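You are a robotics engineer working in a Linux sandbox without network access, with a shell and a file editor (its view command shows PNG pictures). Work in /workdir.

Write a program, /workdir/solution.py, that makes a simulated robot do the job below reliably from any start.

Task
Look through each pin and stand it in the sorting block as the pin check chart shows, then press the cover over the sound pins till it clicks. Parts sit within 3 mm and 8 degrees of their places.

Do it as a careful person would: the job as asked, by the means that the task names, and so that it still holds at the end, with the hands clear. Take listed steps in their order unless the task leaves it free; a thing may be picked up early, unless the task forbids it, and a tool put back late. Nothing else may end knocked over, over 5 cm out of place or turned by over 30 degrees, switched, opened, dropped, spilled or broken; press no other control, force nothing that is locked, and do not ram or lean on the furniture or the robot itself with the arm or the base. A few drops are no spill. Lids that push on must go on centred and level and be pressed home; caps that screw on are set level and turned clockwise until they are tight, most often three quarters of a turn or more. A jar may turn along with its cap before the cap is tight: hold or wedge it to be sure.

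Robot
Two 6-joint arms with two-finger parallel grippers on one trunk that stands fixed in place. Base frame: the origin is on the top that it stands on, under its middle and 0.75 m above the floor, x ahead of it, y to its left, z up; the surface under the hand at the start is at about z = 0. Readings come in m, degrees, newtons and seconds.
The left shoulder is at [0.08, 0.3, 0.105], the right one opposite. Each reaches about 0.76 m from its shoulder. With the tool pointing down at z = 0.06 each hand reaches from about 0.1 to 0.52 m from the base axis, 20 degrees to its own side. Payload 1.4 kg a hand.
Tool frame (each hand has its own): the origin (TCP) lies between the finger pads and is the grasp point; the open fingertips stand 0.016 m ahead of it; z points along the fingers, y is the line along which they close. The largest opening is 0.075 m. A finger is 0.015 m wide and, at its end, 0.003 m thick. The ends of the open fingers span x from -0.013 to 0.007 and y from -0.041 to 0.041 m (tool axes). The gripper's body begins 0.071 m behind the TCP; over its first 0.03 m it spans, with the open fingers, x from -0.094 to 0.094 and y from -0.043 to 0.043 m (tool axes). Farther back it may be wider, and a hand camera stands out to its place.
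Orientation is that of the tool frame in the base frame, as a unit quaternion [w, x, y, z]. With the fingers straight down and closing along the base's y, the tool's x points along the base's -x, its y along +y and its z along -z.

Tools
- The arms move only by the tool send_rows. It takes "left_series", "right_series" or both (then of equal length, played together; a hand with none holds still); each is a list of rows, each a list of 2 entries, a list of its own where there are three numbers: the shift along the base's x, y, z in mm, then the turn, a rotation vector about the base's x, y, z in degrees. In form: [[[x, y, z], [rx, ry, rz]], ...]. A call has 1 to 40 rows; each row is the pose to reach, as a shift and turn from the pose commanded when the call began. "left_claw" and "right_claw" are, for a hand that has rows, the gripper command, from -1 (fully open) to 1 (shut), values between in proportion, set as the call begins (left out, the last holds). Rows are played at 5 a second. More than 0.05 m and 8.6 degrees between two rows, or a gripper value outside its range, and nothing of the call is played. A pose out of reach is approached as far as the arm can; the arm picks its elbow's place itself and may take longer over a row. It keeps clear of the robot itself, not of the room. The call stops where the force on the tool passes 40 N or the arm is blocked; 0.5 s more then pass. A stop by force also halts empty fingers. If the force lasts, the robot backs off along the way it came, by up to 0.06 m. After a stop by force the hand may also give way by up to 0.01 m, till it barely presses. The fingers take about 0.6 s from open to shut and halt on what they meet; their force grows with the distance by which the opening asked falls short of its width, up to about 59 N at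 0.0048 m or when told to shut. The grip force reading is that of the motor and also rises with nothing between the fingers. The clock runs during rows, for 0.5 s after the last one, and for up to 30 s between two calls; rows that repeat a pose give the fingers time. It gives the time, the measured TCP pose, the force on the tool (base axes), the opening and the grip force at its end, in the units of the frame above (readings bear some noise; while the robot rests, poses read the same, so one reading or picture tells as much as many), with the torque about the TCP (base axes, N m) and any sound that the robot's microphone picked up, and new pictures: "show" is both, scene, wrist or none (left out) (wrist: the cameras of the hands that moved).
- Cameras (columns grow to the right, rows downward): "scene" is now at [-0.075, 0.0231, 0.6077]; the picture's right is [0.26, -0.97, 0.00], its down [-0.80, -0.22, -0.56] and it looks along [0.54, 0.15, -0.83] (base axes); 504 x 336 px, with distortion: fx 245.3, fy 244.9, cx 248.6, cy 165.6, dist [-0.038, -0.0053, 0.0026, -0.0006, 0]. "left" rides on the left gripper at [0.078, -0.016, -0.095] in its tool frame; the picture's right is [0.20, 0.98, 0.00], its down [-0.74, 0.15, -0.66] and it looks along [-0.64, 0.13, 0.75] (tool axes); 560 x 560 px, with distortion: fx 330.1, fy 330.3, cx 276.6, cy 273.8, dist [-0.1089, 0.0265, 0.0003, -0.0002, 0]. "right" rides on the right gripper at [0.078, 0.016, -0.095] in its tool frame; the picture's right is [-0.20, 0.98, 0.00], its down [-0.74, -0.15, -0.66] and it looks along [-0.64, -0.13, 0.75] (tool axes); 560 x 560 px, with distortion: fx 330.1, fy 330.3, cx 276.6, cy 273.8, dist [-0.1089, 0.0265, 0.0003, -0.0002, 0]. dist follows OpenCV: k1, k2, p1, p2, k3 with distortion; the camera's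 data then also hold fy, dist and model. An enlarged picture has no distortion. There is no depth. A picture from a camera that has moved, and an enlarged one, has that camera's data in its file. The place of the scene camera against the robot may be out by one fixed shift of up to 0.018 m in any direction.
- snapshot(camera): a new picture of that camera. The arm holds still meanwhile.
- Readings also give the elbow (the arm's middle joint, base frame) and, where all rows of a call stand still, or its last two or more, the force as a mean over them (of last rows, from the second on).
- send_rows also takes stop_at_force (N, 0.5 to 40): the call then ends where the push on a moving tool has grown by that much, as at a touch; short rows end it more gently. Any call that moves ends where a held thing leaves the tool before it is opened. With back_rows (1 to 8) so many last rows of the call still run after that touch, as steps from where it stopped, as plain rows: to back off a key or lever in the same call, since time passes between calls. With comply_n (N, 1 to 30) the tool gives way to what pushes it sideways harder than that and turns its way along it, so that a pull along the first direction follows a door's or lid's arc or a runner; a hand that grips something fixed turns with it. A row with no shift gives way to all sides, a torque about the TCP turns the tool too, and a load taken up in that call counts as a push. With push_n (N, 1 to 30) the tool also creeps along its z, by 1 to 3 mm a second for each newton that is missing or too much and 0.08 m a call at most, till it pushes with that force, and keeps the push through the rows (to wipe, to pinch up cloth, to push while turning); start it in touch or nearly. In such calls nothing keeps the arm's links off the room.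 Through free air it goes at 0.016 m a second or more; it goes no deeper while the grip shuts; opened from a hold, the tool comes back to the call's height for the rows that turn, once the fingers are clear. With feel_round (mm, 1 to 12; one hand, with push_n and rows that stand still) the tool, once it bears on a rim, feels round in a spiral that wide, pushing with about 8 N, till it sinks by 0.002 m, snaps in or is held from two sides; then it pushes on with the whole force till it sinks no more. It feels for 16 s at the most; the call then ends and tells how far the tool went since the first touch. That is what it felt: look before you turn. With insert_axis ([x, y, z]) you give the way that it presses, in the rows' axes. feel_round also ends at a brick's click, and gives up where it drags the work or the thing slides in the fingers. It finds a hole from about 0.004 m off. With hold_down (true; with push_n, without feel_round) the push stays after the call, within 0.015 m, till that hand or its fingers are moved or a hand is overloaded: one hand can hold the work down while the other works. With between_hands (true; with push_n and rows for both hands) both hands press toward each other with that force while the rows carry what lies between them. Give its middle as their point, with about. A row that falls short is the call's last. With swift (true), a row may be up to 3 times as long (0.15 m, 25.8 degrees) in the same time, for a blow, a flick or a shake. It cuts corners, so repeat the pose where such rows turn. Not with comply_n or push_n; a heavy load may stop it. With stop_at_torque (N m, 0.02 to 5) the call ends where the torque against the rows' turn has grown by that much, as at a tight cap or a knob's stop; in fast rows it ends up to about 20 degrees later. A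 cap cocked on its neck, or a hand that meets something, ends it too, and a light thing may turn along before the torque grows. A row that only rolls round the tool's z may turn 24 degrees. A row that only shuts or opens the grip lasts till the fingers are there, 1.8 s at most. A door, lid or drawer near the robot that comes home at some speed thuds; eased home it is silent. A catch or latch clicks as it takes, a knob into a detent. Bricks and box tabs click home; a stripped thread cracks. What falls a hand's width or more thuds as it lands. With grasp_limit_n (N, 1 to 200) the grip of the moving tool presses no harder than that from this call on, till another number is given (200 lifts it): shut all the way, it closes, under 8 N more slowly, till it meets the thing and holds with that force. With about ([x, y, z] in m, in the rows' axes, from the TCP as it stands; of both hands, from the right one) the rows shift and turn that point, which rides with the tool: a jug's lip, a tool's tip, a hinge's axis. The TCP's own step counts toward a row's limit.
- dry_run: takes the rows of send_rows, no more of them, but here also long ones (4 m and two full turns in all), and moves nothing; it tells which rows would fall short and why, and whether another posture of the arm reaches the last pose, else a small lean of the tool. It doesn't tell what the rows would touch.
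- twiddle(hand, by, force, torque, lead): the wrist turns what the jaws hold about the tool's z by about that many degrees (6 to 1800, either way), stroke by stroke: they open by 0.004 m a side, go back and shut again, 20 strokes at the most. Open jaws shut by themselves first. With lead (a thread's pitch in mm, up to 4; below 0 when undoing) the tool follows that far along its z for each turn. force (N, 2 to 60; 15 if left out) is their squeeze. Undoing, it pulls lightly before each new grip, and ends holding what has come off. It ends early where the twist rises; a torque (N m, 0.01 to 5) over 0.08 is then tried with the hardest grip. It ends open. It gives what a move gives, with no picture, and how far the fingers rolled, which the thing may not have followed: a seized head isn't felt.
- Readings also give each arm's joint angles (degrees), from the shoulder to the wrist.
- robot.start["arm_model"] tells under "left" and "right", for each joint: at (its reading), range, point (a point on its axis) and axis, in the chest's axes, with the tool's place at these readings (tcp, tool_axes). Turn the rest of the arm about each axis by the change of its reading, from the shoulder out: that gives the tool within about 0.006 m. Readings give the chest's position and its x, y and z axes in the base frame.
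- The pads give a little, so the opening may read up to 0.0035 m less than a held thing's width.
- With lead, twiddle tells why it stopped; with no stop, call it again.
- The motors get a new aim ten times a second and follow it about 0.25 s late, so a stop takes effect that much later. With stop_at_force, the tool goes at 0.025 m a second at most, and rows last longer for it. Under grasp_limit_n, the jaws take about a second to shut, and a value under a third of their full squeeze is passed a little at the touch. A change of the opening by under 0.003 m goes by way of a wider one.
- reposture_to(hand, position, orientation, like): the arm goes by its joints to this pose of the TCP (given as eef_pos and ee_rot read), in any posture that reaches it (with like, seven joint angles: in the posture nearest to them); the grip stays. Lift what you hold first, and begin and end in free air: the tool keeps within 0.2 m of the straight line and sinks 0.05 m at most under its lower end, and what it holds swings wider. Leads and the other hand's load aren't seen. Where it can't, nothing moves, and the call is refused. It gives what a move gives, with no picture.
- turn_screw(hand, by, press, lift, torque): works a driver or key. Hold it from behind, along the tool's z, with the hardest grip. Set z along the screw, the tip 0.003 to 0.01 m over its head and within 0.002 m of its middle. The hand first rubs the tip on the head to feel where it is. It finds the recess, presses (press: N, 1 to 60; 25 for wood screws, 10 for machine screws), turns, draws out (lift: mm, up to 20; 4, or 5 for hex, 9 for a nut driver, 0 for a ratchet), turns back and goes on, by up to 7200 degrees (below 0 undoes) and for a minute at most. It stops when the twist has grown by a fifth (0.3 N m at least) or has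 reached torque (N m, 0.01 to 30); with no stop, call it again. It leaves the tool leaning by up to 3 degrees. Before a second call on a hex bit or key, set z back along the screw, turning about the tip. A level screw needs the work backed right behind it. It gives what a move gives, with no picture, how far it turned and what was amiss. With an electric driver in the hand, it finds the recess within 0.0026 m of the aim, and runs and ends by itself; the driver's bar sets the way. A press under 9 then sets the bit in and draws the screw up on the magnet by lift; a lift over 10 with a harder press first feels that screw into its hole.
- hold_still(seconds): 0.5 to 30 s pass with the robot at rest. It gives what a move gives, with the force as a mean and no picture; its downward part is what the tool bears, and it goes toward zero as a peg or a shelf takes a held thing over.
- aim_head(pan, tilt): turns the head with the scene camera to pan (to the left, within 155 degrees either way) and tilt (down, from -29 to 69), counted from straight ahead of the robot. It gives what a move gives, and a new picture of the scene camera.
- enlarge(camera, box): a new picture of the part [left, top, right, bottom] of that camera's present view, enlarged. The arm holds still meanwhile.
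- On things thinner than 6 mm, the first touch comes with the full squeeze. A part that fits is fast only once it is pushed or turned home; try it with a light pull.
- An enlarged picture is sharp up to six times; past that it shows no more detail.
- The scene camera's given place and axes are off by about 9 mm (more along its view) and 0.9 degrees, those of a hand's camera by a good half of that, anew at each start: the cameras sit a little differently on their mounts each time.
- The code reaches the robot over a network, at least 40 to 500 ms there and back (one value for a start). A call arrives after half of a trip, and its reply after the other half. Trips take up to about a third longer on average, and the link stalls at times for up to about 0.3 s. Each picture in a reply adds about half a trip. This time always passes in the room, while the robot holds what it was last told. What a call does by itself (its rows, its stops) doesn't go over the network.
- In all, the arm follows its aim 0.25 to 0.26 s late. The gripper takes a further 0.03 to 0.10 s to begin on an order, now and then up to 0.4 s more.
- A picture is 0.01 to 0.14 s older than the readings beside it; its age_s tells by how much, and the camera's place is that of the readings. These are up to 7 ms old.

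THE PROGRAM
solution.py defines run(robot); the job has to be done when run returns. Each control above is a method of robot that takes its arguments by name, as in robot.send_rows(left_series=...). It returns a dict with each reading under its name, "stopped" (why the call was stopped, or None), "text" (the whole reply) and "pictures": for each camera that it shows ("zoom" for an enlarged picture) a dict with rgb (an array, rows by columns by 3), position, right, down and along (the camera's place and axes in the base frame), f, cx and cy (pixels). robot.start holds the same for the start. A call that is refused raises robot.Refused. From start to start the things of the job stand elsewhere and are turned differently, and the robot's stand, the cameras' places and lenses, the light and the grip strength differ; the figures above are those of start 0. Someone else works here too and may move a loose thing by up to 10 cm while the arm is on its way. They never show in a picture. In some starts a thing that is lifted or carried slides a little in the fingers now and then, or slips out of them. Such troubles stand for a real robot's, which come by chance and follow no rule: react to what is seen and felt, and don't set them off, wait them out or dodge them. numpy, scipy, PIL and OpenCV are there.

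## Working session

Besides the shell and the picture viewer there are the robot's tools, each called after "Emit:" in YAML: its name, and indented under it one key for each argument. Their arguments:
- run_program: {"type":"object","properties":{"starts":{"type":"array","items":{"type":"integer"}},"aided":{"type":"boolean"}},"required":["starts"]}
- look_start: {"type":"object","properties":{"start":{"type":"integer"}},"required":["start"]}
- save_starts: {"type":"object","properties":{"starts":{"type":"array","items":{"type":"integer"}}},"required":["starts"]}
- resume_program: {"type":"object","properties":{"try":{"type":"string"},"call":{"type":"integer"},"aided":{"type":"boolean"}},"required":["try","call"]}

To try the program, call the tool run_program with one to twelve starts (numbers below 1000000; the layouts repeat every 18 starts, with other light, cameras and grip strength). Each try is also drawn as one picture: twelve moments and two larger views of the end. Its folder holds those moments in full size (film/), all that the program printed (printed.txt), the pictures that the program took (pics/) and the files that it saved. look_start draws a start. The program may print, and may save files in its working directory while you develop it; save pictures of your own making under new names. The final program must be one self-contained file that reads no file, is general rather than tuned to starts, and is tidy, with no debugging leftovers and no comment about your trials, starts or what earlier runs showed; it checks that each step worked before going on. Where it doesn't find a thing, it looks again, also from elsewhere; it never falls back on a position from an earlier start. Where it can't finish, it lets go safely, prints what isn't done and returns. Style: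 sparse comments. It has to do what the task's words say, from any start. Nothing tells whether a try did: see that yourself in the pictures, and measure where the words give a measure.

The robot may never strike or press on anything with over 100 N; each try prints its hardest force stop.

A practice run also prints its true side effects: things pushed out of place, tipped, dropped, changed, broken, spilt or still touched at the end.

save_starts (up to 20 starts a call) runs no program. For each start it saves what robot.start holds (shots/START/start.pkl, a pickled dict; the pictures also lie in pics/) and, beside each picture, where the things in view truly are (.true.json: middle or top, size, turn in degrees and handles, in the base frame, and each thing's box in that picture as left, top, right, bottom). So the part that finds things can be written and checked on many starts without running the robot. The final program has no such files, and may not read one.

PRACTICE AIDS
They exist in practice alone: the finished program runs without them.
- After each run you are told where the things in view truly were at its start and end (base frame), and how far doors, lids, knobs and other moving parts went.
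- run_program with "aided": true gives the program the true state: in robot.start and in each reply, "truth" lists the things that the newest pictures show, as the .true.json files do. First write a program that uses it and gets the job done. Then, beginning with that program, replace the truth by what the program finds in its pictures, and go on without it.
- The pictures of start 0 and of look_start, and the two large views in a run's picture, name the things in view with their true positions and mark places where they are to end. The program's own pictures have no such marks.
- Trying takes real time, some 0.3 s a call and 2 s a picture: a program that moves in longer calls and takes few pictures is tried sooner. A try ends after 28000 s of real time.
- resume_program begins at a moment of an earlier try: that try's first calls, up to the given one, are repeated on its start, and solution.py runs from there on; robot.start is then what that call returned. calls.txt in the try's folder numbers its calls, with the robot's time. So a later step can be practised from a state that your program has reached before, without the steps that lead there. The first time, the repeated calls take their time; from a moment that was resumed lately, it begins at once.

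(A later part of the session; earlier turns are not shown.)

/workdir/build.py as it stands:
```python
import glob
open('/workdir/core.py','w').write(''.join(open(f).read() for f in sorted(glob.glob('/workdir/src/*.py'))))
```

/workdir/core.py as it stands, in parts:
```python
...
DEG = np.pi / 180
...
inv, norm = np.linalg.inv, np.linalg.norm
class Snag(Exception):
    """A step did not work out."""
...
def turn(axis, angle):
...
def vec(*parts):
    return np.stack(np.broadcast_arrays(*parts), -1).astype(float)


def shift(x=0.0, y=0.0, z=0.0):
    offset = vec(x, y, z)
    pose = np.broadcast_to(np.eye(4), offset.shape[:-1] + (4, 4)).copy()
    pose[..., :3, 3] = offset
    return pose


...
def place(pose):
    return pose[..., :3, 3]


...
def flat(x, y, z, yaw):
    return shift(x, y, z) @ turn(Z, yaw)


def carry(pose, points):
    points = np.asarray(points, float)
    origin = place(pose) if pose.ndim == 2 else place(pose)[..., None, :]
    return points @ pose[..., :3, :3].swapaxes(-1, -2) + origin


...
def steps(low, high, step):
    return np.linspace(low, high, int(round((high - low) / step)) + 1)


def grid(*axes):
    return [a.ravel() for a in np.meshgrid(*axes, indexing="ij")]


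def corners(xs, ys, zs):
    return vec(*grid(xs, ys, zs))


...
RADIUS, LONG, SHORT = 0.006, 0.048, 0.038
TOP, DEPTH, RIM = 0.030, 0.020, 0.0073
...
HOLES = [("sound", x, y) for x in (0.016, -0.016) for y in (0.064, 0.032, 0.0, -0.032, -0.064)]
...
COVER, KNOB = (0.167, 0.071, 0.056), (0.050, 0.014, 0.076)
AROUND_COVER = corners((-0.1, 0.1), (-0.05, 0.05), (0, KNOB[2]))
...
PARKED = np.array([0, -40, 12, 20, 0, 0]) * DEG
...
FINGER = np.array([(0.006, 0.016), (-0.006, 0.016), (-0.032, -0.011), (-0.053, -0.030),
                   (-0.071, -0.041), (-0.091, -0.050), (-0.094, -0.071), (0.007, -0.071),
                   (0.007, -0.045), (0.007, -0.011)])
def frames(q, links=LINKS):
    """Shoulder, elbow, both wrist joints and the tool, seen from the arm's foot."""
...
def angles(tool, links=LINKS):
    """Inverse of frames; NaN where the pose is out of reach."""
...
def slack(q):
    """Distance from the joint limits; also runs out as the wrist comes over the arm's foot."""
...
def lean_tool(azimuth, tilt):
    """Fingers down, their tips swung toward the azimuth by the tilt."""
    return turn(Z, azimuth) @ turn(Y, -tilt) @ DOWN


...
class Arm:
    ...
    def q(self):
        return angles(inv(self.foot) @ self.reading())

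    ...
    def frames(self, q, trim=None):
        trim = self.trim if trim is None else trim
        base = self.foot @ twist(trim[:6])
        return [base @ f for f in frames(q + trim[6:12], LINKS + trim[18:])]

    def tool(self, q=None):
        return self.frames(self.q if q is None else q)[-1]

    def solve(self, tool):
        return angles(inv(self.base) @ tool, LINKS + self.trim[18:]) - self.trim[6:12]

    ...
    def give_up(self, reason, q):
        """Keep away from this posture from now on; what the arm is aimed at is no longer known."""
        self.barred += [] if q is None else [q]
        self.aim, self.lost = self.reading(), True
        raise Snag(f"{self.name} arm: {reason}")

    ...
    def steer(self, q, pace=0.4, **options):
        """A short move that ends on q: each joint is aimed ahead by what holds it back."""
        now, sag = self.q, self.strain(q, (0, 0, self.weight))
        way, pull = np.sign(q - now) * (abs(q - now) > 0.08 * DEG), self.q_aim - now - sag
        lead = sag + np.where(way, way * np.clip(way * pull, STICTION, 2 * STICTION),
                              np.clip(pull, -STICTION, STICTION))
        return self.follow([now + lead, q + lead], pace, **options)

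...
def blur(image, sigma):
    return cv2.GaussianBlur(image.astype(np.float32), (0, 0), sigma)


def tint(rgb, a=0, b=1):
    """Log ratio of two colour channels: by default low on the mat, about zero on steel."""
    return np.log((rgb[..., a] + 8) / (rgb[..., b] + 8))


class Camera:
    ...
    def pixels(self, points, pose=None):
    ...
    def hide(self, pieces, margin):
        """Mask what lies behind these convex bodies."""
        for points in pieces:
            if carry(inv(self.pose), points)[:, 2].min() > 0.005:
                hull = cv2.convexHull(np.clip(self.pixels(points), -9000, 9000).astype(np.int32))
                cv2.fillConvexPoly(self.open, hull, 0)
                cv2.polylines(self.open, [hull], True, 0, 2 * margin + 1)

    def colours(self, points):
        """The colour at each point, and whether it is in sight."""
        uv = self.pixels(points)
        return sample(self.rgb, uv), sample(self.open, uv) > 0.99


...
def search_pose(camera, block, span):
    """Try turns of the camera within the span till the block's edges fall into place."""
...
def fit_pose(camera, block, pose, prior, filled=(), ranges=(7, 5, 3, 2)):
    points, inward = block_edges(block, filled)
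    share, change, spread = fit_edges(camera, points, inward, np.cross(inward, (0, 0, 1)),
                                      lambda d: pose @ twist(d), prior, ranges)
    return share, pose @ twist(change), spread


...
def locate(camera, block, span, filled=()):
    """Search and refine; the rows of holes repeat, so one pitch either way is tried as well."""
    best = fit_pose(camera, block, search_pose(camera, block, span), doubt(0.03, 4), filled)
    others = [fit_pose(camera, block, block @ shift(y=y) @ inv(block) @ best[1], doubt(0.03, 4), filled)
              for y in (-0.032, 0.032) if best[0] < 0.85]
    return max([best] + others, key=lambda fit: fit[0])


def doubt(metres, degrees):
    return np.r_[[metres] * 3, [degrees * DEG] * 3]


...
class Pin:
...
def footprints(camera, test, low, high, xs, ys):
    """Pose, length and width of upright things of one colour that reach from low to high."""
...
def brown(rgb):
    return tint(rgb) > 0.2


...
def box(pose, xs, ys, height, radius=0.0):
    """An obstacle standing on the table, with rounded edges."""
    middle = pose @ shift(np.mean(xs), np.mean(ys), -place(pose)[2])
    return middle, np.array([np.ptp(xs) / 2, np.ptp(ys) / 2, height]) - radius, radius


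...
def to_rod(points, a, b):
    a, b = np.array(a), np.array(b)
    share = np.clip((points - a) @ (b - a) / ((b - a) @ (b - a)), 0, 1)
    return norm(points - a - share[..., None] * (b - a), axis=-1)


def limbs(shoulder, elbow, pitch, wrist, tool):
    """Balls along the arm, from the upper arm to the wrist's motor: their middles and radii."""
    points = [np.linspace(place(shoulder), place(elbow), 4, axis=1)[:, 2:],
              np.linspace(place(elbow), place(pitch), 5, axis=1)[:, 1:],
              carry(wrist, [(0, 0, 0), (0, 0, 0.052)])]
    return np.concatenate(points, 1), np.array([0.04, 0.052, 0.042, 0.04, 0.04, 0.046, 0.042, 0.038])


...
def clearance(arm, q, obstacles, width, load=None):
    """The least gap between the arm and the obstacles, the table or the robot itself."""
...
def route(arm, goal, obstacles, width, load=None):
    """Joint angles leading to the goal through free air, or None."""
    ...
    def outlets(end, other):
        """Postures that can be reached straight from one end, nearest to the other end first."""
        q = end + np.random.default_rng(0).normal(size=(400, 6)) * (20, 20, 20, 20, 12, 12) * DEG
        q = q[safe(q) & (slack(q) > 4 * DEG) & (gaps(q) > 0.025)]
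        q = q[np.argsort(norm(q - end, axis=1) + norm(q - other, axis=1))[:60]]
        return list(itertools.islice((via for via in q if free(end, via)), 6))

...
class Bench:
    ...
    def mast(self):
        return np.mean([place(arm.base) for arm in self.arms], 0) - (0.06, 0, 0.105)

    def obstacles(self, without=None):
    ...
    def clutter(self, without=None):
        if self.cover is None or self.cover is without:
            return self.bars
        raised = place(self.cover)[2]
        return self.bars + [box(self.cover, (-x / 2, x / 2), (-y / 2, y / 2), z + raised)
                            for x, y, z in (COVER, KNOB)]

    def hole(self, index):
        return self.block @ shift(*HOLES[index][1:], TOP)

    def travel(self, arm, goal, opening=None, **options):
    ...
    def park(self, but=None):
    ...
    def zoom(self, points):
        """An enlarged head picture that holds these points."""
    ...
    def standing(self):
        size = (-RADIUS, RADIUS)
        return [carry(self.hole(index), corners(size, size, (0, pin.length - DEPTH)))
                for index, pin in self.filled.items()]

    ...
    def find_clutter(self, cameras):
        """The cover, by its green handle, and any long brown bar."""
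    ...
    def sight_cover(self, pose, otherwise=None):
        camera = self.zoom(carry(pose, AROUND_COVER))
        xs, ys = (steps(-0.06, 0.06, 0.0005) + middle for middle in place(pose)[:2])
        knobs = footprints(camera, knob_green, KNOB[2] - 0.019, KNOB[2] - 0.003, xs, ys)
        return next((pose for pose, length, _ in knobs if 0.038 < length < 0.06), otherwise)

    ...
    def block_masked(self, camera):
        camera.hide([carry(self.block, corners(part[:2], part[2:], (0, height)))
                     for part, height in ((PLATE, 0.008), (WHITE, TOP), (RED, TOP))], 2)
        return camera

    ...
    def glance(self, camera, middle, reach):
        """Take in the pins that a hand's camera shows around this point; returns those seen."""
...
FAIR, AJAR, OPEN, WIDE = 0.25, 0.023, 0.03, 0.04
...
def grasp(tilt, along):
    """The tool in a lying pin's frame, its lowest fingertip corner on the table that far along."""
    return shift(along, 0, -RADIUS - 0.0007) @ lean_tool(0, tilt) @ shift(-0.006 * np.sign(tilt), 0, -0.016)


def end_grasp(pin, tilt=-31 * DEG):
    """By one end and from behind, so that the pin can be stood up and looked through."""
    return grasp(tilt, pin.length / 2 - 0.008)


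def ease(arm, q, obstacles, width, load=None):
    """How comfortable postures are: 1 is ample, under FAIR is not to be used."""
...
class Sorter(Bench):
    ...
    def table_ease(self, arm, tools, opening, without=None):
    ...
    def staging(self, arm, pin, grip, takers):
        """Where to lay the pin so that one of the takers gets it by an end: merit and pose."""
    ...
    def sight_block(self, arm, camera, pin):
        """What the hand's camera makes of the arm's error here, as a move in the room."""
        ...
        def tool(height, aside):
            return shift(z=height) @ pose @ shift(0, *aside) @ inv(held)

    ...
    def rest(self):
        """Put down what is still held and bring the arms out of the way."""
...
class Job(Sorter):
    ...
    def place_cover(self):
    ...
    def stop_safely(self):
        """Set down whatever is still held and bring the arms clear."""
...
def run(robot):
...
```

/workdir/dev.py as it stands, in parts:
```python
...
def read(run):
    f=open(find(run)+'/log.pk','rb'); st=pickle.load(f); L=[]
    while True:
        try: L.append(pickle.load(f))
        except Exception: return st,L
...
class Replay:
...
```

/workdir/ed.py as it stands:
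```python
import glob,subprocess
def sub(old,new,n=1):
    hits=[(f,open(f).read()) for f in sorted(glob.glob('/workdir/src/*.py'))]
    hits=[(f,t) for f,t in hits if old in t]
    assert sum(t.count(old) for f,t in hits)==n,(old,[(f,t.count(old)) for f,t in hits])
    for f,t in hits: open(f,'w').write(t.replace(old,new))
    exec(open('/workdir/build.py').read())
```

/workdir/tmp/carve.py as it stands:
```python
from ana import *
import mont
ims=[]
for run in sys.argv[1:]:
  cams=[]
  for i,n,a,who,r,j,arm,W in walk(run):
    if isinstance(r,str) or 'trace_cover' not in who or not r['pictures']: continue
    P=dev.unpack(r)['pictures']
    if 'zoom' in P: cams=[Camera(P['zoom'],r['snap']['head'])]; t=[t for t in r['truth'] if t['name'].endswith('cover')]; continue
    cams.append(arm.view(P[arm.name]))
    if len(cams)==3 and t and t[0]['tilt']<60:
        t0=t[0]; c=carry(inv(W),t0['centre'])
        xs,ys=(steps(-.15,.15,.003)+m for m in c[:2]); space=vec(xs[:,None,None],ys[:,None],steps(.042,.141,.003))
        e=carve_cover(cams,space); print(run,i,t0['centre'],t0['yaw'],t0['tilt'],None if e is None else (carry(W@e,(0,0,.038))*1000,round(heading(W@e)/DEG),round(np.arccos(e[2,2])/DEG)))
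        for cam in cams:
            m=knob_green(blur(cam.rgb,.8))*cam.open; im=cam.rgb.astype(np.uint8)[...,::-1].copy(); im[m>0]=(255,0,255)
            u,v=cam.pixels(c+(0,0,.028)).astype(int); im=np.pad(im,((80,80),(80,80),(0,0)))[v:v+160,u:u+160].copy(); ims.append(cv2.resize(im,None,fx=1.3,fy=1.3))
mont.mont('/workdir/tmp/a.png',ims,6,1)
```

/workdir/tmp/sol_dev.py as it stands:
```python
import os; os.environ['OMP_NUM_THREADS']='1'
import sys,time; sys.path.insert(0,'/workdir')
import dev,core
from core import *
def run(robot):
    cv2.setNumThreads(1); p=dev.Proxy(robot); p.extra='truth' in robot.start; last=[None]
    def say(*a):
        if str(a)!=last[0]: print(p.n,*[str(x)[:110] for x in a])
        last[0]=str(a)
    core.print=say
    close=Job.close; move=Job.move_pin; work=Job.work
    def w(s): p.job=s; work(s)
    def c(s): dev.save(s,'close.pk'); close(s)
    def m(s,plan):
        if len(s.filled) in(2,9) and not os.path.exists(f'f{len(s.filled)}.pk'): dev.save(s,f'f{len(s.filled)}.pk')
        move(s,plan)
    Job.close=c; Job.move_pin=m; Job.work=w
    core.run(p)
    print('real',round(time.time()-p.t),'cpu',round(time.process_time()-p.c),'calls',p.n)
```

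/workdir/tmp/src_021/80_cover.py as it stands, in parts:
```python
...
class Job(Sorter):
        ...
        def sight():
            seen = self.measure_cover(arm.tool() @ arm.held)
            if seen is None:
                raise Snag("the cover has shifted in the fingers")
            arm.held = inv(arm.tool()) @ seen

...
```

Emit:
resume_program:
  try: "021_start116"
  call: 445
  aided: true

```text
start 116: the program ran to its end; ended at 1988 s after 281 calls; force stops 0; side effects: none; picture: runs/025_start116/film.png
truly, at the start (base frame, m): hollow pin middle [0.139, 0.051, 0.006], turned -43.0 degrees; blocked pin middle [0.137, 0.213, 0.006], turned -103.0 degrees; hollow pin middle [0.234, 0.292, 0.006], turned 94.0 degrees; hollow pin middle [0.348, 0.378, 0.006], turned -88.0 degrees; rusty pin middle [0.365, 0.154, 0.006], turned -117.0 degrees; hollow pin middle [0.364, 0.219, 0.006], turned 113.0 degrees; hollow pin middle [0.265, 0.197, 0.006], turned -63.0 degrees; hollow pin middle [0.366, 0.311, 0.006], turned -61.0 degrees; hollow pin middle [0.121, -0.209, 0.006], turned -102.0 degrees; short pin middle [0.272, -0.298, 0.006], turned 119.0 degrees; hollow pin middle [0.179, -0.285, 0.006], turned -114.0 degrees; hollow pin middle [0.451, -0.186, 0.006], turned 114.0 degrees; rusty pin middle [0.271, -0.254, 0.006], turned -83.0 degrees; hollow pin middle [0.31, -0.386, 0.006], turned 96.0 degrees; dust cover middle [0.423, -0.033, 0.038], turned 76.0 degrees; short stop bar middle [0.44, 0.275, 0.015], turned -88.0 degrees
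truly, at the end (base frame, m): hollow pin middle [0.307, 0.015, 0.034], turned -109.0 degrees; blocked pin middle [0.324, -0.118, 0.034], turned 135.0 degrees; hollow pin middle [0.306, 0.047, 0.034], turned 176.0 degrees; hollow pin middle [0.274, 0.079, 0.034], turned -76.0 degrees; rusty pin middle [0.29, -0.118, 0.034], turned -159.0 degrees; hollow pin middle [0.273, 0.047, 0.034], turned 48.0 degrees; hollow pin middle [0.306, 0.079, 0.034], turned 176.0 degrees; hollow pin middle [0.274, -0.049, 0.034], turned -128.0 degrees; hollow pin middle [0.274, -0.017, 0.034], turned -130.0 degrees; hollow pin middle [0.306, -0.017, 0.034], turned 177.0 degrees; blocked pin middle [0.324, -0.15, 0.034], turned -46.0 degrees; hollow pin middle [0.274, 0.015, 0.034], turned 90.0 degrees; rusty pin middle [0.289, -0.15, 0.034], turned 63.0 degrees; hollow pin middle [0.306, -0.049, 0.034], turned 86.0 degrees; dust cover middle [0.29, 0.015, 0.044], turned 90.0 degrees
17 dropped
18 drop 0.0 -0.04 0.07 3 -> ([0.288, -0.018, 0.068], 98.0, 0) False
23   traced (array([ 0.289, -0.023,  0.07 ]), -83, 9)
36   after ([0.167, -0.088, 0.038], 90.0, 0)
46 the cover is not where it was seen
47 drop 0.0 0 0.07 3 -> ([0.153, -0.017, 0.038], 90.0, 0) False
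51   traced (array([ 0.151, -0.02 ,  0.041]), -89, 6)
64   after ([0.166, -0.086, 0.038], 90.0, 0)
83 dropped
84 drop -0.003 -0.004 0.036 2 -> ([0.276, 0.016, 0.054], 90.0, 20) False
89   traced (array([0.265, 0.019, 0.053]), -89, 5)
102   after ([0.176, -0.09, 0.038], 89.0, 0)
121 dropped
122 drop 0.004 0.002 0.07 0 -> ([0.304, 0.015, 0.054], 90.0, 20) False
127   traced (array([0.311, 0.028, 0.057]), -80, 31)
140   after ([0.158, -0.027, 0.038], 87.0, 0)
158 out of the right arm's reach
159 drop 0.11 -0.02 0.07 5 -> ([0.399, -0.004, 0.038], 95.0, 0) False
163   traced (array([ 0.399, -0.014,  0.04 ]), -93, 22)
177   after ([0.164, -0.057, 0.038], 91.0, 0)
196 dropped
197 drop 0.002 0.002 0.036 0 -> ([0.29, 0.015, 0.045], 90.0, 0) False
202   traced (array([0.29 , 0.017, 0.047]), -88, 11)
215   after ([0.166, -0.022, 0.038], 89.0, 0)
234 dropped
235 drop 0.0 0.03 0.07 0 -> ([0.29, 0.057, 0.055], 90.0, 9) False
239   traced (array([0.289, 0.069, 0.056]), -85, 5)
252   after ([0.166, -0.1, 0.038], 88.0, 0)
closed
```

View /workdir/runs/025_start116/film.png

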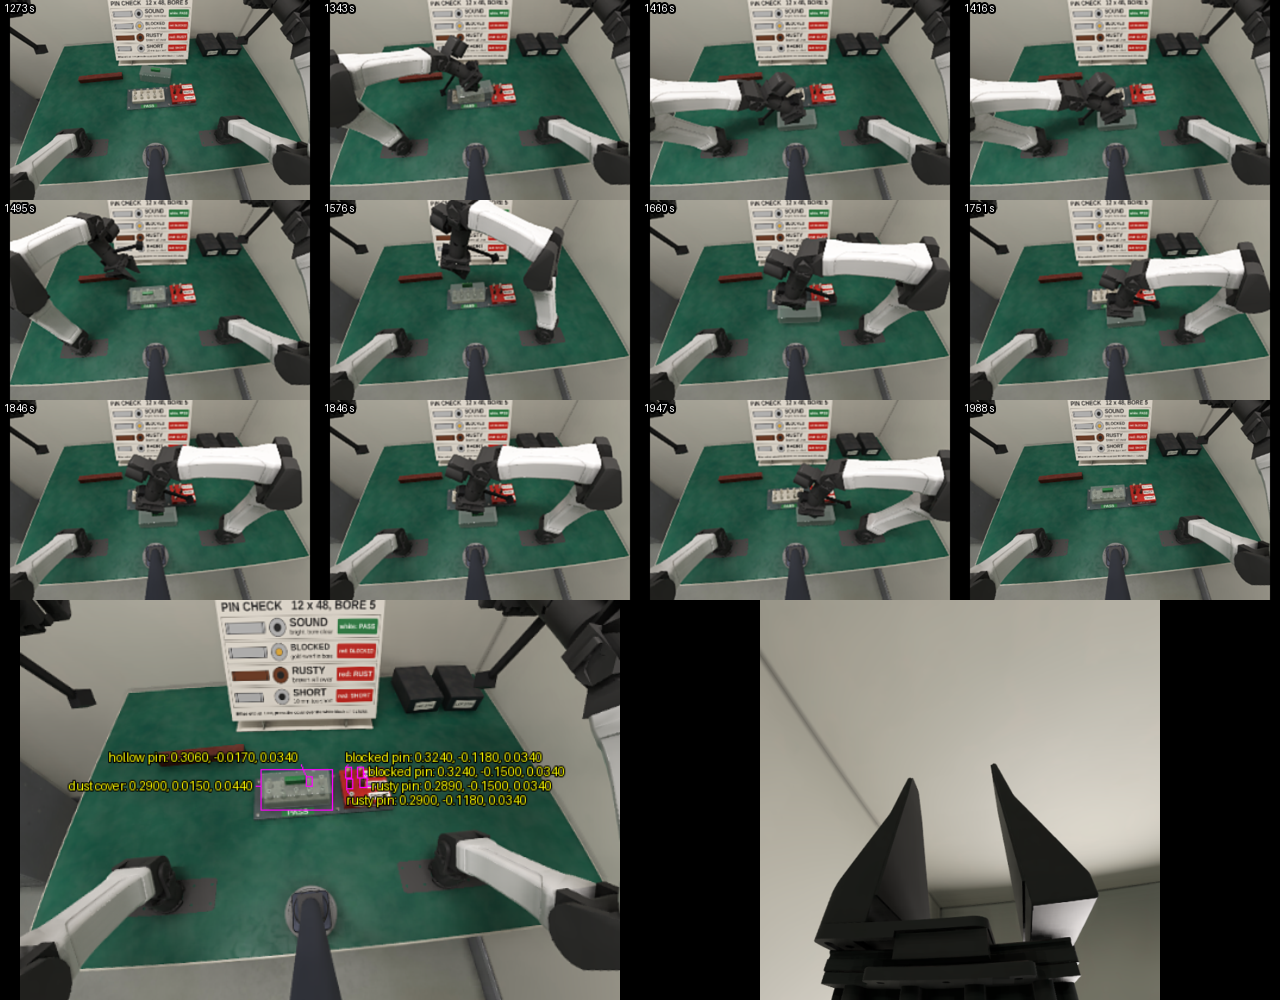

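```bash
cd /workdir; python3 - <<'E'
import dev
st,L=dev.read('025_start116')
print([(i,t['centre']) for i,(n,a,w,r) in enumerate(L) if not isinstance(r,str) for t in r.get('truth') or [] if t['name'].startswith('short pin')][-2:], len(L))
from ed import sub
sub('''    x, y, z = np.linalg.eigh(np.cov(points.T))[1][:, -1]
    return (flat(*points.mean(0), np.arctan2(y, x)) @ turn(Y, -np.arcsin(z))
            @ shift(z=-(COVER[2] + KNOB[2]) / 2))
''','''    x, y = np.linalg.eigh(np.cov(points[:, :2].T))[1][:, -1]
    return flat(*points.mean(0), np.arctan2(y, x)) @ shift(z=-(COVER[2] + KNOB[2]) / 2)
''')
E
python3 build.py; awk 'length>100{print FILENAME":"FNR": "length}' src/*.py | wc -l; wc -l core.py; python3 -m pyflakes core.py 2>&1 | head; python3 tmp/carve.py 025_start116
```

```text
[(279, [0.256, -0.118, 0.029]), (280, [0.256, -0.118, 0.029])] 281
36
1675 core.py
python3.13: No module named pyflakes
025_start116 23 [0.288, -0.018, 0.068] 98.0 0 (array([288. , -21.4,  69.9]), 99, 0)
025_start116 51 [0.153, -0.017, 0.038] 90.0 0 (array([151.1, -16.3,  39.8]), 90, 0)
025_start116 89 [0.276, 0.016, 0.054] 90.0 20 (array([ 264.7,   16.9,   53.2]), 88, 0)
025_start116 127 [0.304, 0.015, 0.054] 90.0 20 (array([ 313.5,   14.2,   52.7]), 96, 0)
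025_start116 163 [0.399, -0.004, 0.038] 95.0 0 (array([399.7,  -4.5,  38.5]), 90, 0)
025_start116 202 [0.29, 0.015, 0.045] 90.0 0 (array([ 289.4,   10.6,   45.5]), 91, 0)
025_start116 239 [0.29, 0.057, 0.055] 90.0 9 (array([ 289.1,   66.4,   56. ]), 94, 0)
```

```bash
cd /workdir; cp -r src tmp/src_025; python3 - <<'E'
from ed import sub
sub('''                self.give_up(short[0], angles(inv(self.foot) @ part[min(int(short[1]), count) - 1]))
            if reply["stopped"]:
                self.give_up(reply["stopped"], None if "left the tool" in reply["stopped"] else self.q)
''','''                row = min(int(short[1]), count) - 1
                self.give_up(short[0], angles(inv(self.foot) @ part[row]))
            if reply["stopped"]:
                slipped = "left the tool" in reply["stopped"]
                self.give_up(reply["stopped"], None if slipped else self.q)
''')
sub('''        normal *= np.sign(((camera.pixels(points + inward * 1e-4, now) - uv) * normal).sum(1))[:, None]
''','''        bright = camera.pixels(points + inward * 1e-4, now) - uv
        normal *= np.sign((bright * normal).sum(1, keepdims=True))
''')
sub('''        found = offsets[inner] + np.clip(0.25 * (a - c) / np.minimum(a - 2 * b + c, -1e-3), -0.5, 0.5)
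''','''        vertex = 0.25 * (a - c) / np.minimum(a - 2 * b + c, -1e-3)
        found = offsets[inner] + np.clip(vertex, -0.5, 0.5)
''')
sub('''    lines = [np.linspace(a, b, int(norm(b - a) / 0.003)) for a, b in zip(loop, np.roll(loop, -1, 0))]
''','''    lines = [np.linspace(a, b, int(norm(b - a) / 0.003)) for a, b in sides(loop)]
''')
sub('''        for a, b in zip(loop, np.roll(loop, -1, 0)):
''','''        for a, b in sides(loop):
''')
sub('''                         for a, b in zip(FINGER, np.roll(FINGER, -1, 0))])''','''                         for a, b in sides(FINGER)])''')
sub('''def corners(xs, ys, zs):
    return vec(*grid(xs, ys, zs))
''','''def corners(xs, ys, zs):
    return vec(*grid(xs, ys, zs))


def plane(xs, ys, z):
    return vec(xs[:, None], ys[None], z)


def sides(loop):
    return zip(loop, np.roll(loop, -1, 0))
''')
sub('''def plane(xs, ys, z):
    return vec(xs[:, None], ys[None], z)


def spot_block''','''def spot_block''')
sub('''    best = fit_pose(camera, block, search_pose(camera, block, span), doubt(0.03, 4), filled)
    others = [fit_pose(camera, block, block @ shift(y=y) @ inv(block) @ best[1], doubt(0.03, 4), filled)
              for y in (-0.032, 0.032) if best[0] < 0.85]
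''','''    prior = doubt(0.03, 4)
    best = fit_pose(camera, block, search_pose(camera, block, span), prior)
    others = [fit_pose(camera, block, block @ shift(y=y) @ inv(block) @ best[1], prior)
              for y in (-0.032, 0.032) if best[0] < 0.85]
''')
sub('''def locate(camera, block, span, filled=()):''','''def locate(camera, block, span):''')
sub('''        camera.hide(self.standing(), 2)
        share, pose, _ = locate(camera, block, 3 * DEG, self.filled)
''','''        share, pose, _ = locate(camera, block, 3 * DEG)
''')
sub('''        ring = [np.roll(image, (round(r * np.cos(a)), round(r * np.sin(a))), (0, 1))
                for a in np.arange(12) * np.pi / 6 for r in (0.0042 / cell,)]
        return (blur(image, 0.0006 / cell) - np.max(ring, 0))[inner, inner].max()
''','''        ring = np.max([np.roll(image, offset, (0, 1)) for offset in wall], 0)
        return (blur(image, 0.0006 / cell) - ring)[20:-20, 20:-20].max()
''')
sub('''    inner = slice(20, -20)
''','''    around = np.arange(12) * np.pi / 6
    wall = np.round(vec(np.cos(around), np.sin(around)) * 0.0042 / cell).astype(int)
''')
sub('''    mask = np.ones((len(xs), len(ys)), bool)
''','''    mask = np.ones((len(xs), len(ys)), bool)
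    patch = np.ones((int(0.005 / (xs[1] - xs[0])) | 1,) * 2)
''')
sub('''cv2.MORPH_CLOSE, np.ones((int(0.005 / (xs[1] - xs[0])) | 1,) * 2)) > 0''','''cv2.MORPH_CLOSE, patch) > 0''')
sub('''def brown(rgb):
    return tint(rgb) > 0.2
''','''def find_knobs(camera, xs, ys):
    return footprints(camera, knob_green, KNOB[2] - 0.019, KNOB[2] - 0.003, xs, ys)


def find_bars(camera, xs, ys):
    found = footprints(camera, lambda rgb: tint(rgb) > 0.2, 0.002, 0.028, xs, ys)
    return [(pose, length, width) for pose, length, width in found if length > 0.08 > 0.02 + width]
''')
sub('''    return np.concatenate(points, 1), np.array([0.04, 0.052, 0.042, 0.04, 0.04, 0.046, 0.042, 0.038])
''','''    radii = np.array([0.04, 0.052, 0.042, 0.04, 0.04, 0.046, 0.042, 0.038])
    return np.concatenate(points, 1), radii
''')
sub('''    balls = np.array([(-0.016, 0, -0.011, 0.039 + wide / 2), (-0.044, 0, -0.12, 0.04),
                      (0.068, -0.017 * arm.side, -0.125, 0.031)]
                     + [(x, side * y, z, radius) for side in (1, -1) for x, y, z, radius in (
                         (-0.003, 0.022 + wide, -0.035, 0.022), (-0.05, 0.024 + wide / 2, -0.063, 0.032),
                         (-0.098, 0.032, -0.075, 0.021), (-0.002, 0.035, -0.085, 0.018))])
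    hand, (rest, radii) = carry(joints[-1], balls[:, :3]), limbs(*joints)
    low = hand - place(arm.foot)
    near = np.min([to_rod(carry(inv(joints[0]), hand), (0.017, 0, 0.01), (-0.008, 0, 0.259)) - 0.03,
''','''    jaw = np.array([(-0.003, 0.022 + wide, -0.035, 0.022), (-0.05, 0.024 + wide / 2, -0.063, 0.032),
                    (-0.098, 0.032, -0.075, 0.021), (-0.002, 0.035, -0.085, 0.018)])
    balls = np.vstack([(-0.016, 0, -0.011, 0.039 + wide / 2), (-0.044, 0, -0.12, 0.04),
                       (0.068, -0.017 * arm.side, -0.125, 0.031), jaw, jaw * (1, -1, 1, 1)])
    hand, (rest, radii) = carry(joints[-1], balls[:, :3]), limbs(*joints)
    upper, low = carry(inv(joints[0]), hand), hand - place(arm.foot)
    near = np.min([to_rod(upper, (0.017, 0, 0.01), (-0.008, 0, 0.259)) - 0.03,
''')
sub('''            gap[near] = np.minimum(gap[near], (apart.reshape(-1, len(radii)) - radii).min(1) - radius)
''','''            apart = apart.reshape(-1, len(radii)) - radii - radius
            gap[near] = np.minimum(gap[near], apart.min(1))
''')
sub('''        pairs = list(itertools.product([start] + outlets(start, goal), [goal] + outlets(goal, start)))
        yield from ([first, last] for first, last in pairs)
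        yield from ([first, np.r_[(first[0] + last[0]) / 2, PARKED[1:]], last] for first, last in pairs)
        yield from ([first, PARKED, last] for first, last in pairs)
''','''        pairs = list(itertools.product([start] + outlets(start, goal),
                                       [goal] + outlets(goal, start)))
        yield from ([a, b] for a, b in pairs)
        yield from ([a, np.r_[(a[0] + b[0]) / 2, PARKED[1:]], b] for a, b in pairs)
        yield from ([a, PARKED, b] for a, b in pairs)
''')
sub('''def post(x, y, radius, height):
    return box(shift(x, y), (-radius, radius), (-radius, radius), height, radius)
''','''def slab(pose, length, width, height, radius=0.0):
    return box(pose, (-length / 2, length / 2), (-width / 2, width / 2), height, radius)


def post(pose, radius, height):
    return slab(shift(*place(pose)[:2]), 2 * radius, 2 * radius, height, radius)
''')
sub('''        return np.mean([place(arm.base) for arm in self.arms], 0) - (0.06, 0, 0.105)
''','''        return shift(*np.mean([place(arm.base) for arm in self.arms], 0) - (0.06, 0, 0.105))
''')
sub('''        things = [post(*self.mast[:2], 0.05, 0.12)]
        for arm in self.arms:
            things += [box(arm.base, (-0.036, 0.036), (-0.1, 0.1), 0.004),
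                       post(*place(arm.base)[:2], 0.038, 0.12), (arm.base, np.zeros(3), 0.058)]
''','''        things = [post(self.mast, 0.05, 0.12)]
        for arm in self.arms:
            things += [slab(arm.base, 0.072, 0.2, 0.004), post(arm.base, 0.038, 0.12),
                       (arm.base, np.zeros(3), 0.058)]
''')
sub('''        things += [box(self.block, (0.24, 0.6), (-1, 1), 0.03),
                   box(self.block, (0.26, 0.6), (-1, 1), 0.33),
                   box(self.block, (-1, 1), (-1.2, -0.695), 1.0)]
        things += [post(*place(self.hole(index))[:2], RADIUS + 0.0005, TOP - DEPTH + pin.length + 0.002)
                   for index, pin in self.filled.items()]
        things += [box(pin.pose, (-pin.length / 2, pin.length / 2), (-RADIUS, RADIUS), 2 * RADIUS, 0.004)
''','''        things += [box(self.block, *bound) for bound in BOUNDS]
        things += [post(self.hole(index), RADIUS + 0.0005, TOP - DEPTH + pin.length + 0.002)
                   for index, pin in self.filled.items()]
        things += [slab(pin.pose, pin.length, 2 * RADIUS, 2 * RADIUS, 0.004)
''')
sub('''MIDDLE = np.array([0.0, -0.07, TOP])
''','''MIDDLE = np.array([0.0, -0.07, TOP])
# Kept out of: the chart's foot, the chart and the side wall.
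BOUNDS = [((0.24, 0.6), (-1, 1), 0.03), ((0.26, 0.6), (-1, 1), 0.33), ((-1, 1), (-1.2, -0.695), 1)]
''')
sub('''        return self.bars + [box(self.cover, (-x / 2, x / 2), (-y / 2, y / 2), z + raised)
                            for x, y, z in (COVER, KNOB)]
''','''        return self.bars + [slab(self.cover, x, y, z + raised) for x, y, z in (COVER, KNOB)]
''')
sub('''        path = route(arm, goal, self.obstacles(), width, arm.load) if np.isfinite(goal).all() else None
''','''        path = route(arm, goal, self.obstacles(), width, arm.load)
''')
sub('''    start = arm.q_aim
    ends = np.array([start, goal])
''','''    start = arm.q_aim
    ends = np.array([start, goal])
    if not np.isfinite(ends).all():
        return None
''')
sub('''        knobs, bars = [], []
        for camera in cameras:
            knobs += footprints(camera, knob_green, KNOB[2] - 0.019, KNOB[2] - 0.003, xs, ys)
            bars += footprints(camera, brown, 0.002, 0.028, xs, ys)
        if not knobs:
            whole = self.block_masked(self.zoom(carry(self.block, corners((-0.3, 0.3), (-0.7, 0.6), [0.0]))))
            knobs = footprints(whole, knob_green, KNOB[2] - 0.019, KNOB[2] - 0.003,
                               steps(xs[0] - 0.1, xs[-1] + 0.05, 0.0015), ys)
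        self.bars = [box(pose, (-length / 2, length / 2), (-width / 2, width / 2), 0.033)
                     for pose, length, width in bars if length > 0.08 and width < 0.06]
        for pose, length, _ in sorted(knobs, key=lambda knob: -knob[1] * knob[2])[:3]:
            if not 0.02 < length < 0.06:
                continue
            if length < 0.043 or self.cover is None or norm(place(pose) - place(self.cover)) > 0.008:
                self.cover = self.sight_cover(pose, self.cover)
            return
''','''        self.bars = [slab(*bar, 0.033) for camera in cameras for bar in find_bars(camera, xs, ys)]
        knobs = [knob for camera in cameras for knob in find_knobs(camera, xs, ys)]
        if not knobs:
            whole = self.table_view((-0.3, 0.3), (-0.7, 0.6))
            knobs = find_knobs(whole, steps(xs[0] - 0.1, xs[-1] + 0.05, 0.0015), ys)
        for pose, length, _ in sorted(knobs, key=lambda knob: -knob[1] * knob[2])[:3]:
            if 0.02 < length < 0.06:
                moved = self.cover is None or norm(place(pose) - place(self.cover)) > 0.008
                if moved or length < 0.043:
                    self.sight_cover(pose)
                return
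''')
sub('''    def sight_cover(self, pose, otherwise=None):
        camera = self.zoom(carry(pose, AROUND_COVER))
        xs, ys = (steps(-0.06, 0.06, 0.0005) + middle for middle in place(pose)[:2])
        knobs = footprints(camera, knob_green, KNOB[2] - 0.019, KNOB[2] - 0.003, xs, ys)
        return next((pose for pose, length, _ in knobs if 0.038 < length < 0.06), otherwise)
''','''    def sight_cover(self, guess):
        xs, ys = (steps(-0.06, 0.06, 0.0005) + middle for middle in place(guess)[:2])
        knobs = find_knobs(self.zoom(carry(guess, AROUND_COVER)), xs, ys)
        self.cover = next((pose for pose, length, _ in knobs if 0.038 < length < 0.06), self.cover)
''')
sub('''    def tiles(self):
        return [self.zoom(carry(self.block, corners((-0.2, 0.24), ys, [0.0])))
                for ys in ((-0.09, 0.40), (-0.54, -0.05))]
''','''    def table_view(self, xs, ys):
        return self.block_masked(self.zoom(carry(self.block, corners(xs, ys, [0.0]))))

    def tiles(self):
        return [self.table_view((-0.2, 0.24), ys) for ys in ((-0.09, 0.40), (-0.54, -0.05))]
''')
sub('''cameras = [self.block_masked(camera) for camera in self.tiles()]''','''cameras = self.tiles()''')
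sub('''self.find_clutter([self.block_masked(camera) for camera in self.tiles()])''','''self.find_clutter(self.tiles())''')
sub('''        things = [carry(pose, corners((-x, x), (-y, y), (0, z))) for pose, (x, y, z), _ in self.clutter()]
        for arm in self.arms:
''','''        things = [carry(pose, corners((-x, x), (-y, y), (0, z)))
                  for pose, (x, y, z), _ in self.clutter()]
        for arm in self.arms:
            shoulder = arm.frames(arm.q)[0]
''')
sub('''                       carry(arm.frames(arm.q)[0], corners((-0.035, 0.035), (-0.045, 0.045), (-0.03, 0.25)))]
        things.append(corners((-0.06, 0.06), (-0.06, 0.06), (0, 0.01)) + self.mast)
''','''                       carry(shoulder, corners((-0.035, 0.035), (-0.045, 0.045), (-0.03, 0.25)))]
        things.append(carry(self.mast, corners((-0.06, 0.06), (-0.06, 0.06), (0, 0.01))))
''')
sub('''        room = cv2.distanceTransform(np.pad(mat, 1).astype(np.uint8), cv2.DIST_L2, 3)[1:-1, 1:-1] * 0.003
        self.spots = vec(xs[:, None], ys[None], room)[::6, ::6].reshape(-1, 3)
''','''        room = cv2.distanceTransform(np.pad(mat, 1).astype(np.uint8), cv2.DIST_L2, 3)[1:-1, 1:-1]
        self.spots = plane(xs, ys, room * 0.003)[::6, ::6].reshape(-1, 3)
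''')
sub('''        points = vec(*grid(np.linspace(xs[0] + 0.06, xs[-1] - 0.06, 3), steps(ys[0] + 0.08, ys[-1] - 0.08, 0.15)), 0)
''','''        points = corners(np.linspace(xs[0] + 0.06, xs[-1] - 0.06, 3),
                         steps(ys[0] + 0.08, ys[-1] - 0.08, 0.15), [0])
''')
sub('''                self.glance(self.travel(arm, q[np.argmax(steep - 0.1 * norm(q - arm.q, axis=1))], look=True), point, 0.15)
''','''                best = np.argmax(steep - 0.1 * norm(q - arm.q, axis=1))
                self.glance(self.travel(arm, q[best], look=True), point, 0.15)
''')
sub('''        for index in list(self.filled):
            points = carry(self.hole(index), corners([0], steps(-0.004, 0.004, 0.002),
                                                     steps(0.012, self.filled[index].length - DEPTH, 0.002)))
            change = np.log((camera.colours(points)[0] + 20) / (self.bare.colours(points)[0] + 20))
            if abs(change).max(1).mean() < 0.12:
''','''        for index, pin in list(self.filled.items()):
            body = corners([0], steps(-0.004, 0.004, 0.002), steps(0.012, pin.length - DEPTH, 0.002))
            points = carry(self.hole(index), body)
            change = np.log((camera.colours(points)[0] + 20) / (self.bare.colours(points)[0] + 20))
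            if abs(change).max(1).mean() < 0.12:
''')
sub('''    return shift(along, 0, -RADIUS - 0.0007) @ lean_tool(0, tilt) @ shift(-0.006 * np.sign(tilt), 0, -0.016)
''','''    corner = shift(0.006 * np.sign(tilt), 0, 0.016)
    return shift(along, 0, -RADIUS - 0.0007) @ lean_tool(0, tilt) @ inv(corner)
''')
sub('''def end_grasp(pin, tilt=-31 * DEG):''','''def end_grasp(pin):''')
sub('''    return grasp(tilt, pin.length / 2 - 0.008)''','''    return grasp(-31 * DEG, pin.length / 2 - 0.008)''')
sub('''        merit[able] = np.minimum(merit[able], clearance(arm, q[able], obstacles, width, load) / 0.008)
''','''        merit[able] = np.minimum(merit[able], clearance(arm, q[able], obstacles, width) / 0.008)
''')
sub('''def ease(arm, q, obstacles, width, load=None):''','''def ease(arm, q, obstacles, width):''')
sub('''        tools = (pin.pose @ turn(Z, end * DEG) @ flat(along, 0, abs(lean) * DEG * opening / 2, skew * DEG)
''','''        rise = abs(lean) * DEG * opening / 2
        tools = (pin.pose @ turn(Z, end * DEG) @ flat(along, 0, rise, skew * DEG)
''')
sub('''        for index in free:
            stands = self.hole(index) @ upright
            stands = stands[ease(arm, arm.solve(shift(z=0.036) @ stands @ grip), obstacles, AJAR) > FAIR]
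            for depth in (0.015, 0.011, 0.007) if len(stands) else ():
                merit = ease(arm, arm.solve(shift(z=-depth - 0.002) @ stands @ grip), obstacles, AJAR)
''','''
        def ease_at(height):
            return ease(arm, arm.solve(shift(z=height) @ stands @ grip), obstacles, AJAR)

        for index in free:
            stands = self.hole(index) @ upright
            stands = stands[ease_at(HOVER) > FAIR]
            for depth in (0.015, 0.011, 0.007) if len(stands) else ():
                merit = ease_at(-depth - 0.002)
''')
sub('''FAIR, AJAR, OPEN, WIDE = 0.25, 0.023, 0.03, 0.04
''','''FAIR, HOVER = 0.25, 0.036
AJAR, OPEN, WIDE = 0.023, 0.03, 0.04
''')
sub('''shift(z=0.036) @ pose @ inv(arm.held)), look=True)''','''shift(z=HOVER) @ pose @ inv(arm.held)), look=True)''')
sub('''tool(0.036, aside)''','''tool(HOVER, aside)''')
sub('''tool(0.036, (0, 0))''','''tool(HOVER, (0, 0))''')
sub('''        poses = flat(spots[:, :1], spots[:, 1:2], RADIUS, steps(0, 340, 20) * DEG).reshape(-1, 4, 4)
        best = 0.0, None
        for taker, end in itertools.product(takers or [None], (0, np.pi)):
            pairs = [(arm, poses @ grip)] + [(taker, poses @ turn(Z, end) @ end_grasp(pin))] * bool(taker)
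            rough = np.min([slack(who.solve(tools)) for who, tools in pairs], 0)
            some = np.argsort(-rough)[:160:2]
            merit = np.min([self.table_ease(who, tools[some], OPEN, pin) for who, tools in pairs], 0)
''','''        poses = flat(spots[:, :1], spots[:, 1:2], RADIUS, steps(0, 340, 20) * DEG).reshape(-1, 4, 4)
        retakes = [[(taker, poses @ turn(Z, end) @ end_grasp(pin))]
                   for taker in takers for end in (0, np.pi)]
        best = 0.0, None
        for retake in retakes or [[]]:
            grasps = [(arm, poses @ grip)] + retake
            rough = np.min([slack(who.solve(tools)) for who, tools in grasps], 0)
            some = np.argsort(-rough)[:160:2]
            merit = np.min([self.table_ease(who, tools[some], OPEN, pin)
                            for who, tools in grasps], 0)
''')
sub('''                    if by_end or self.staging(way.arm, way.pin, way.grip, takers[way.pin.kind])[0] > 0.5:
''','''                    wanted = takers[way.pin.kind]
                    if by_end or self.staging(way.arm, way.pin, way.grip, wanted)[0] > 0.5:
''')
sub('''        which, height, roll = grid(np.arange(len(spots)), (0.1, 0.13, 0.17), steps(0, 340, 20) * DEG)
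''','''        which, height, roll = grid(range(len(spots)), (0.1, 0.13, 0.17), steps(0, 340, 20) * DEG)
''')
sub('''                 @ turn(Z, np.arctan2(sight[:, 1], sight[:, 0])) @ turn(Y, -np.arcsin(sight[:, 2]))
                 @ turn(X, roll))
''','''                 @ turn(Z, np.arctan2(sight[:, 1], sight[:, 0]))
                 @ turn(Y, -np.arcsin(sight[:, 2])) @ turn(X, roll))
''')
sub('''        some = np.argsort(np.where(slack(q) > 14 * DEG, cost, np.inf))[:min(400, (slack(q) > 14 * DEG).sum())]
''','''        some = np.flatnonzero(slack(q) > 14 * DEG)
        some = some[np.argsort(cost[some])[:400]]
''')
sub('''        limbs = np.linspace(joints[:, :-1], joints[:, 1:], 8, axis=1).reshape(len(some), -1, 3)
        aside = norm(np.cross(limbs - head, sight[some, None]), axis=-1).min(1)
''','''        links = np.linspace(joints[:, :-1], joints[:, 1:], 8, axis=1).reshape(len(some), -1, 3)
        aside = norm(np.cross(links - head, sight[some, None]), axis=-1).min(1)
''')
sub('''            arm.steer(arm.solve(poses[0] @ turn(Y, pitch * DEG) @ turn(Z, yaw * DEG) @ inv(arm.held)))
''','''            pose = poses[0] @ turn(Y, pitch * DEG) @ turn(Z, yaw * DEG)
            arm.steer(arm.solve(pose @ inv(arm.held)))
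''')
sub('''    def sight_block(self, arm, camera, pin):''','''    def sight_block(self, arm, camera):''')
sub('''self.sight_block(arm, camera, pin)''','''self.sight_block(arm, camera)''')
sub('''        camera.hide(self.standing() + [carry(arm.tool() @ arm.held, corners((-0.026, 0.026), size, size))], 3)
        share, pose, spread = fit_pose(camera, self.block, camera.pose, doubt(0.003, 0.7), self.filled, (8, 6, 4, 2))
''','''        held = carry(arm.tool() @ arm.held, corners((-0.026, 0.026), size, size))
        camera.hide(self.standing() + [held], 3)
        share, pose, spread = fit_pose(camera, self.block, camera.pose, doubt(0.003, 0.7),
                                       self.filled, (8, 6, 4, 2))
''')
sub('''            return carry(inv(pose) @ arm.tool() @ held, (-pin.length / 2, 0, 0)) + (pin.length / 2, 0, 0)
''','''            """Where the pin's lower end is from the hole's mouth: up first, then sideways."""
            half = np.array([pin.length / 2, 0, 0])
            return carry(inv(pose) @ arm.tool() @ held, -half) + half
''')
sub('''                                    np.arange(len(spots)))''','''                                    range(len(spots)))''')
sub('''    """A step did not work out."""
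''','''    """A step did not work out."""


TROUBLE = Snag, ValueError
''')
sub('''        for _ in range(90):
            try:
                stuck += 1
                if stuck > 6:
                    break
                self.rest()
''','''        for _ in range(90):
            stuck += 1
            if stuck > 6:
                break
            try:
                self.rest()
''')
sub('''                    break
            except Snag as snag:
                print(snag)
        raise Snag(f"{len(HOLES) - len(self.filled)} pins are not sorted")
''','''                    break
            except TROUBLE as snag:
                print(snag)
        raise Snag("some pins could not be found or handled")
''')
sub('''                self.place_cover()
            except Snag as snag:''','''                self.place_cover()
            except TROUBLE as snag:''')
sub('''            raise Snag("the cover is not on")''','''            raise Snag("the cover could not be pressed on")''')
sub('''        except Snag:
            if arm.held''','''        except TROUBLE:
            if arm.held''')
sub('''                step()
            except Snag as snag:''','''                step()
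            except TROUBLE as snag:''')
sub('''    except Snag as snag:
        job.stop_safely()
        print(f"Not done: {snag}.")
''','''    except TROUBLE as snag:
        job.stop_safely()
        print(f"Not done: {snag}. {len(HOLES) - len(job.filled)} pins are left to sort, "
              "and the cover is not known to be on.")
''')
sub('''            except Snag as snag:
                print(snag)
                self.park()
                continue
''','''            except Snag as snag:
                print(snag)
                self.park()
                continue
''')
E
python3 build.py; awk 'length>100{print FILENAME":"FNR": "$0}' src/*.py; cat > tmp/rep.py <<'E'
import os; os.environ['OMP_NUM_THREADS']='1'
import sys; sys.path.insert(0,'/workdir')
import dev,core,numpy as np,time
class R(dev.Replay):
    worst=0
    def __getattr__(s,name):
        g=dev.Replay.__getattr__(s,name)
        def f(**k):
            if s.n<len(s.L):
                a=s.L[s.n][1]
                for key in k:
                    if key=='show': continue
                    try: d=float(abs(np.array(k[key],float)-np.array(a[key],float)).max())
                    except Exception: d=0 if k[key]==a.get(key) else 999
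                    if d>max(s.worst,.05): s.worst=d; print('diff',s.n+1,s.L[s.n][2],key,d)
            return g(**k)
        return f
r=R(sys.argv[1]); t=time.time()
try: core.run(r)
except dev.End as e: print(e)
print(r.n,len(r.L),round(time.time()-t))
E
(timeout 560 python3 tmp/rep.py 021_start112 > tmp/s1.txt 2>&1 &); timeout 560 python3 tmp/rep.py 021_start119 2>&1 | tail; sleep 15; tail tmp/s1.txt
```

```text
src/60_job.py:269:             body = corners([0], steps(-0.004, 0.004, 0.002), steps(0.012, pin.length - DEPTH, 0.002))
the pin cannot be taken as it lies
the pin cannot be taken as it lies
Done: the pins are sorted and the cover has clicked.
509 509 210
the pin is not where it was seen
Done: the pins are sorted and the cover has clicked.
513 513 199
```

```bash
cd /workdir; python3 - <<'E'
from ed import sub
sub('''            body = corners([0], steps(-0.004, 0.004, 0.002), steps(0.012, pin.length - DEPTH, 0.002))
            points = carry(self.hole(index), body)
''','''            heights = steps(0.012, pin.length - DEPTH, 0.002)
            points = carry(self.hole(index), corners([0], steps(-0.004, 0.004, 0.002), heights))
''')
E
python3 build.py; cp tmp/sol_dev.py solution.py; python3 -c "import core"; df -h /workdir | tail -1
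```

```text
/dev/vda        252G  6.1G   76G   8% /
```

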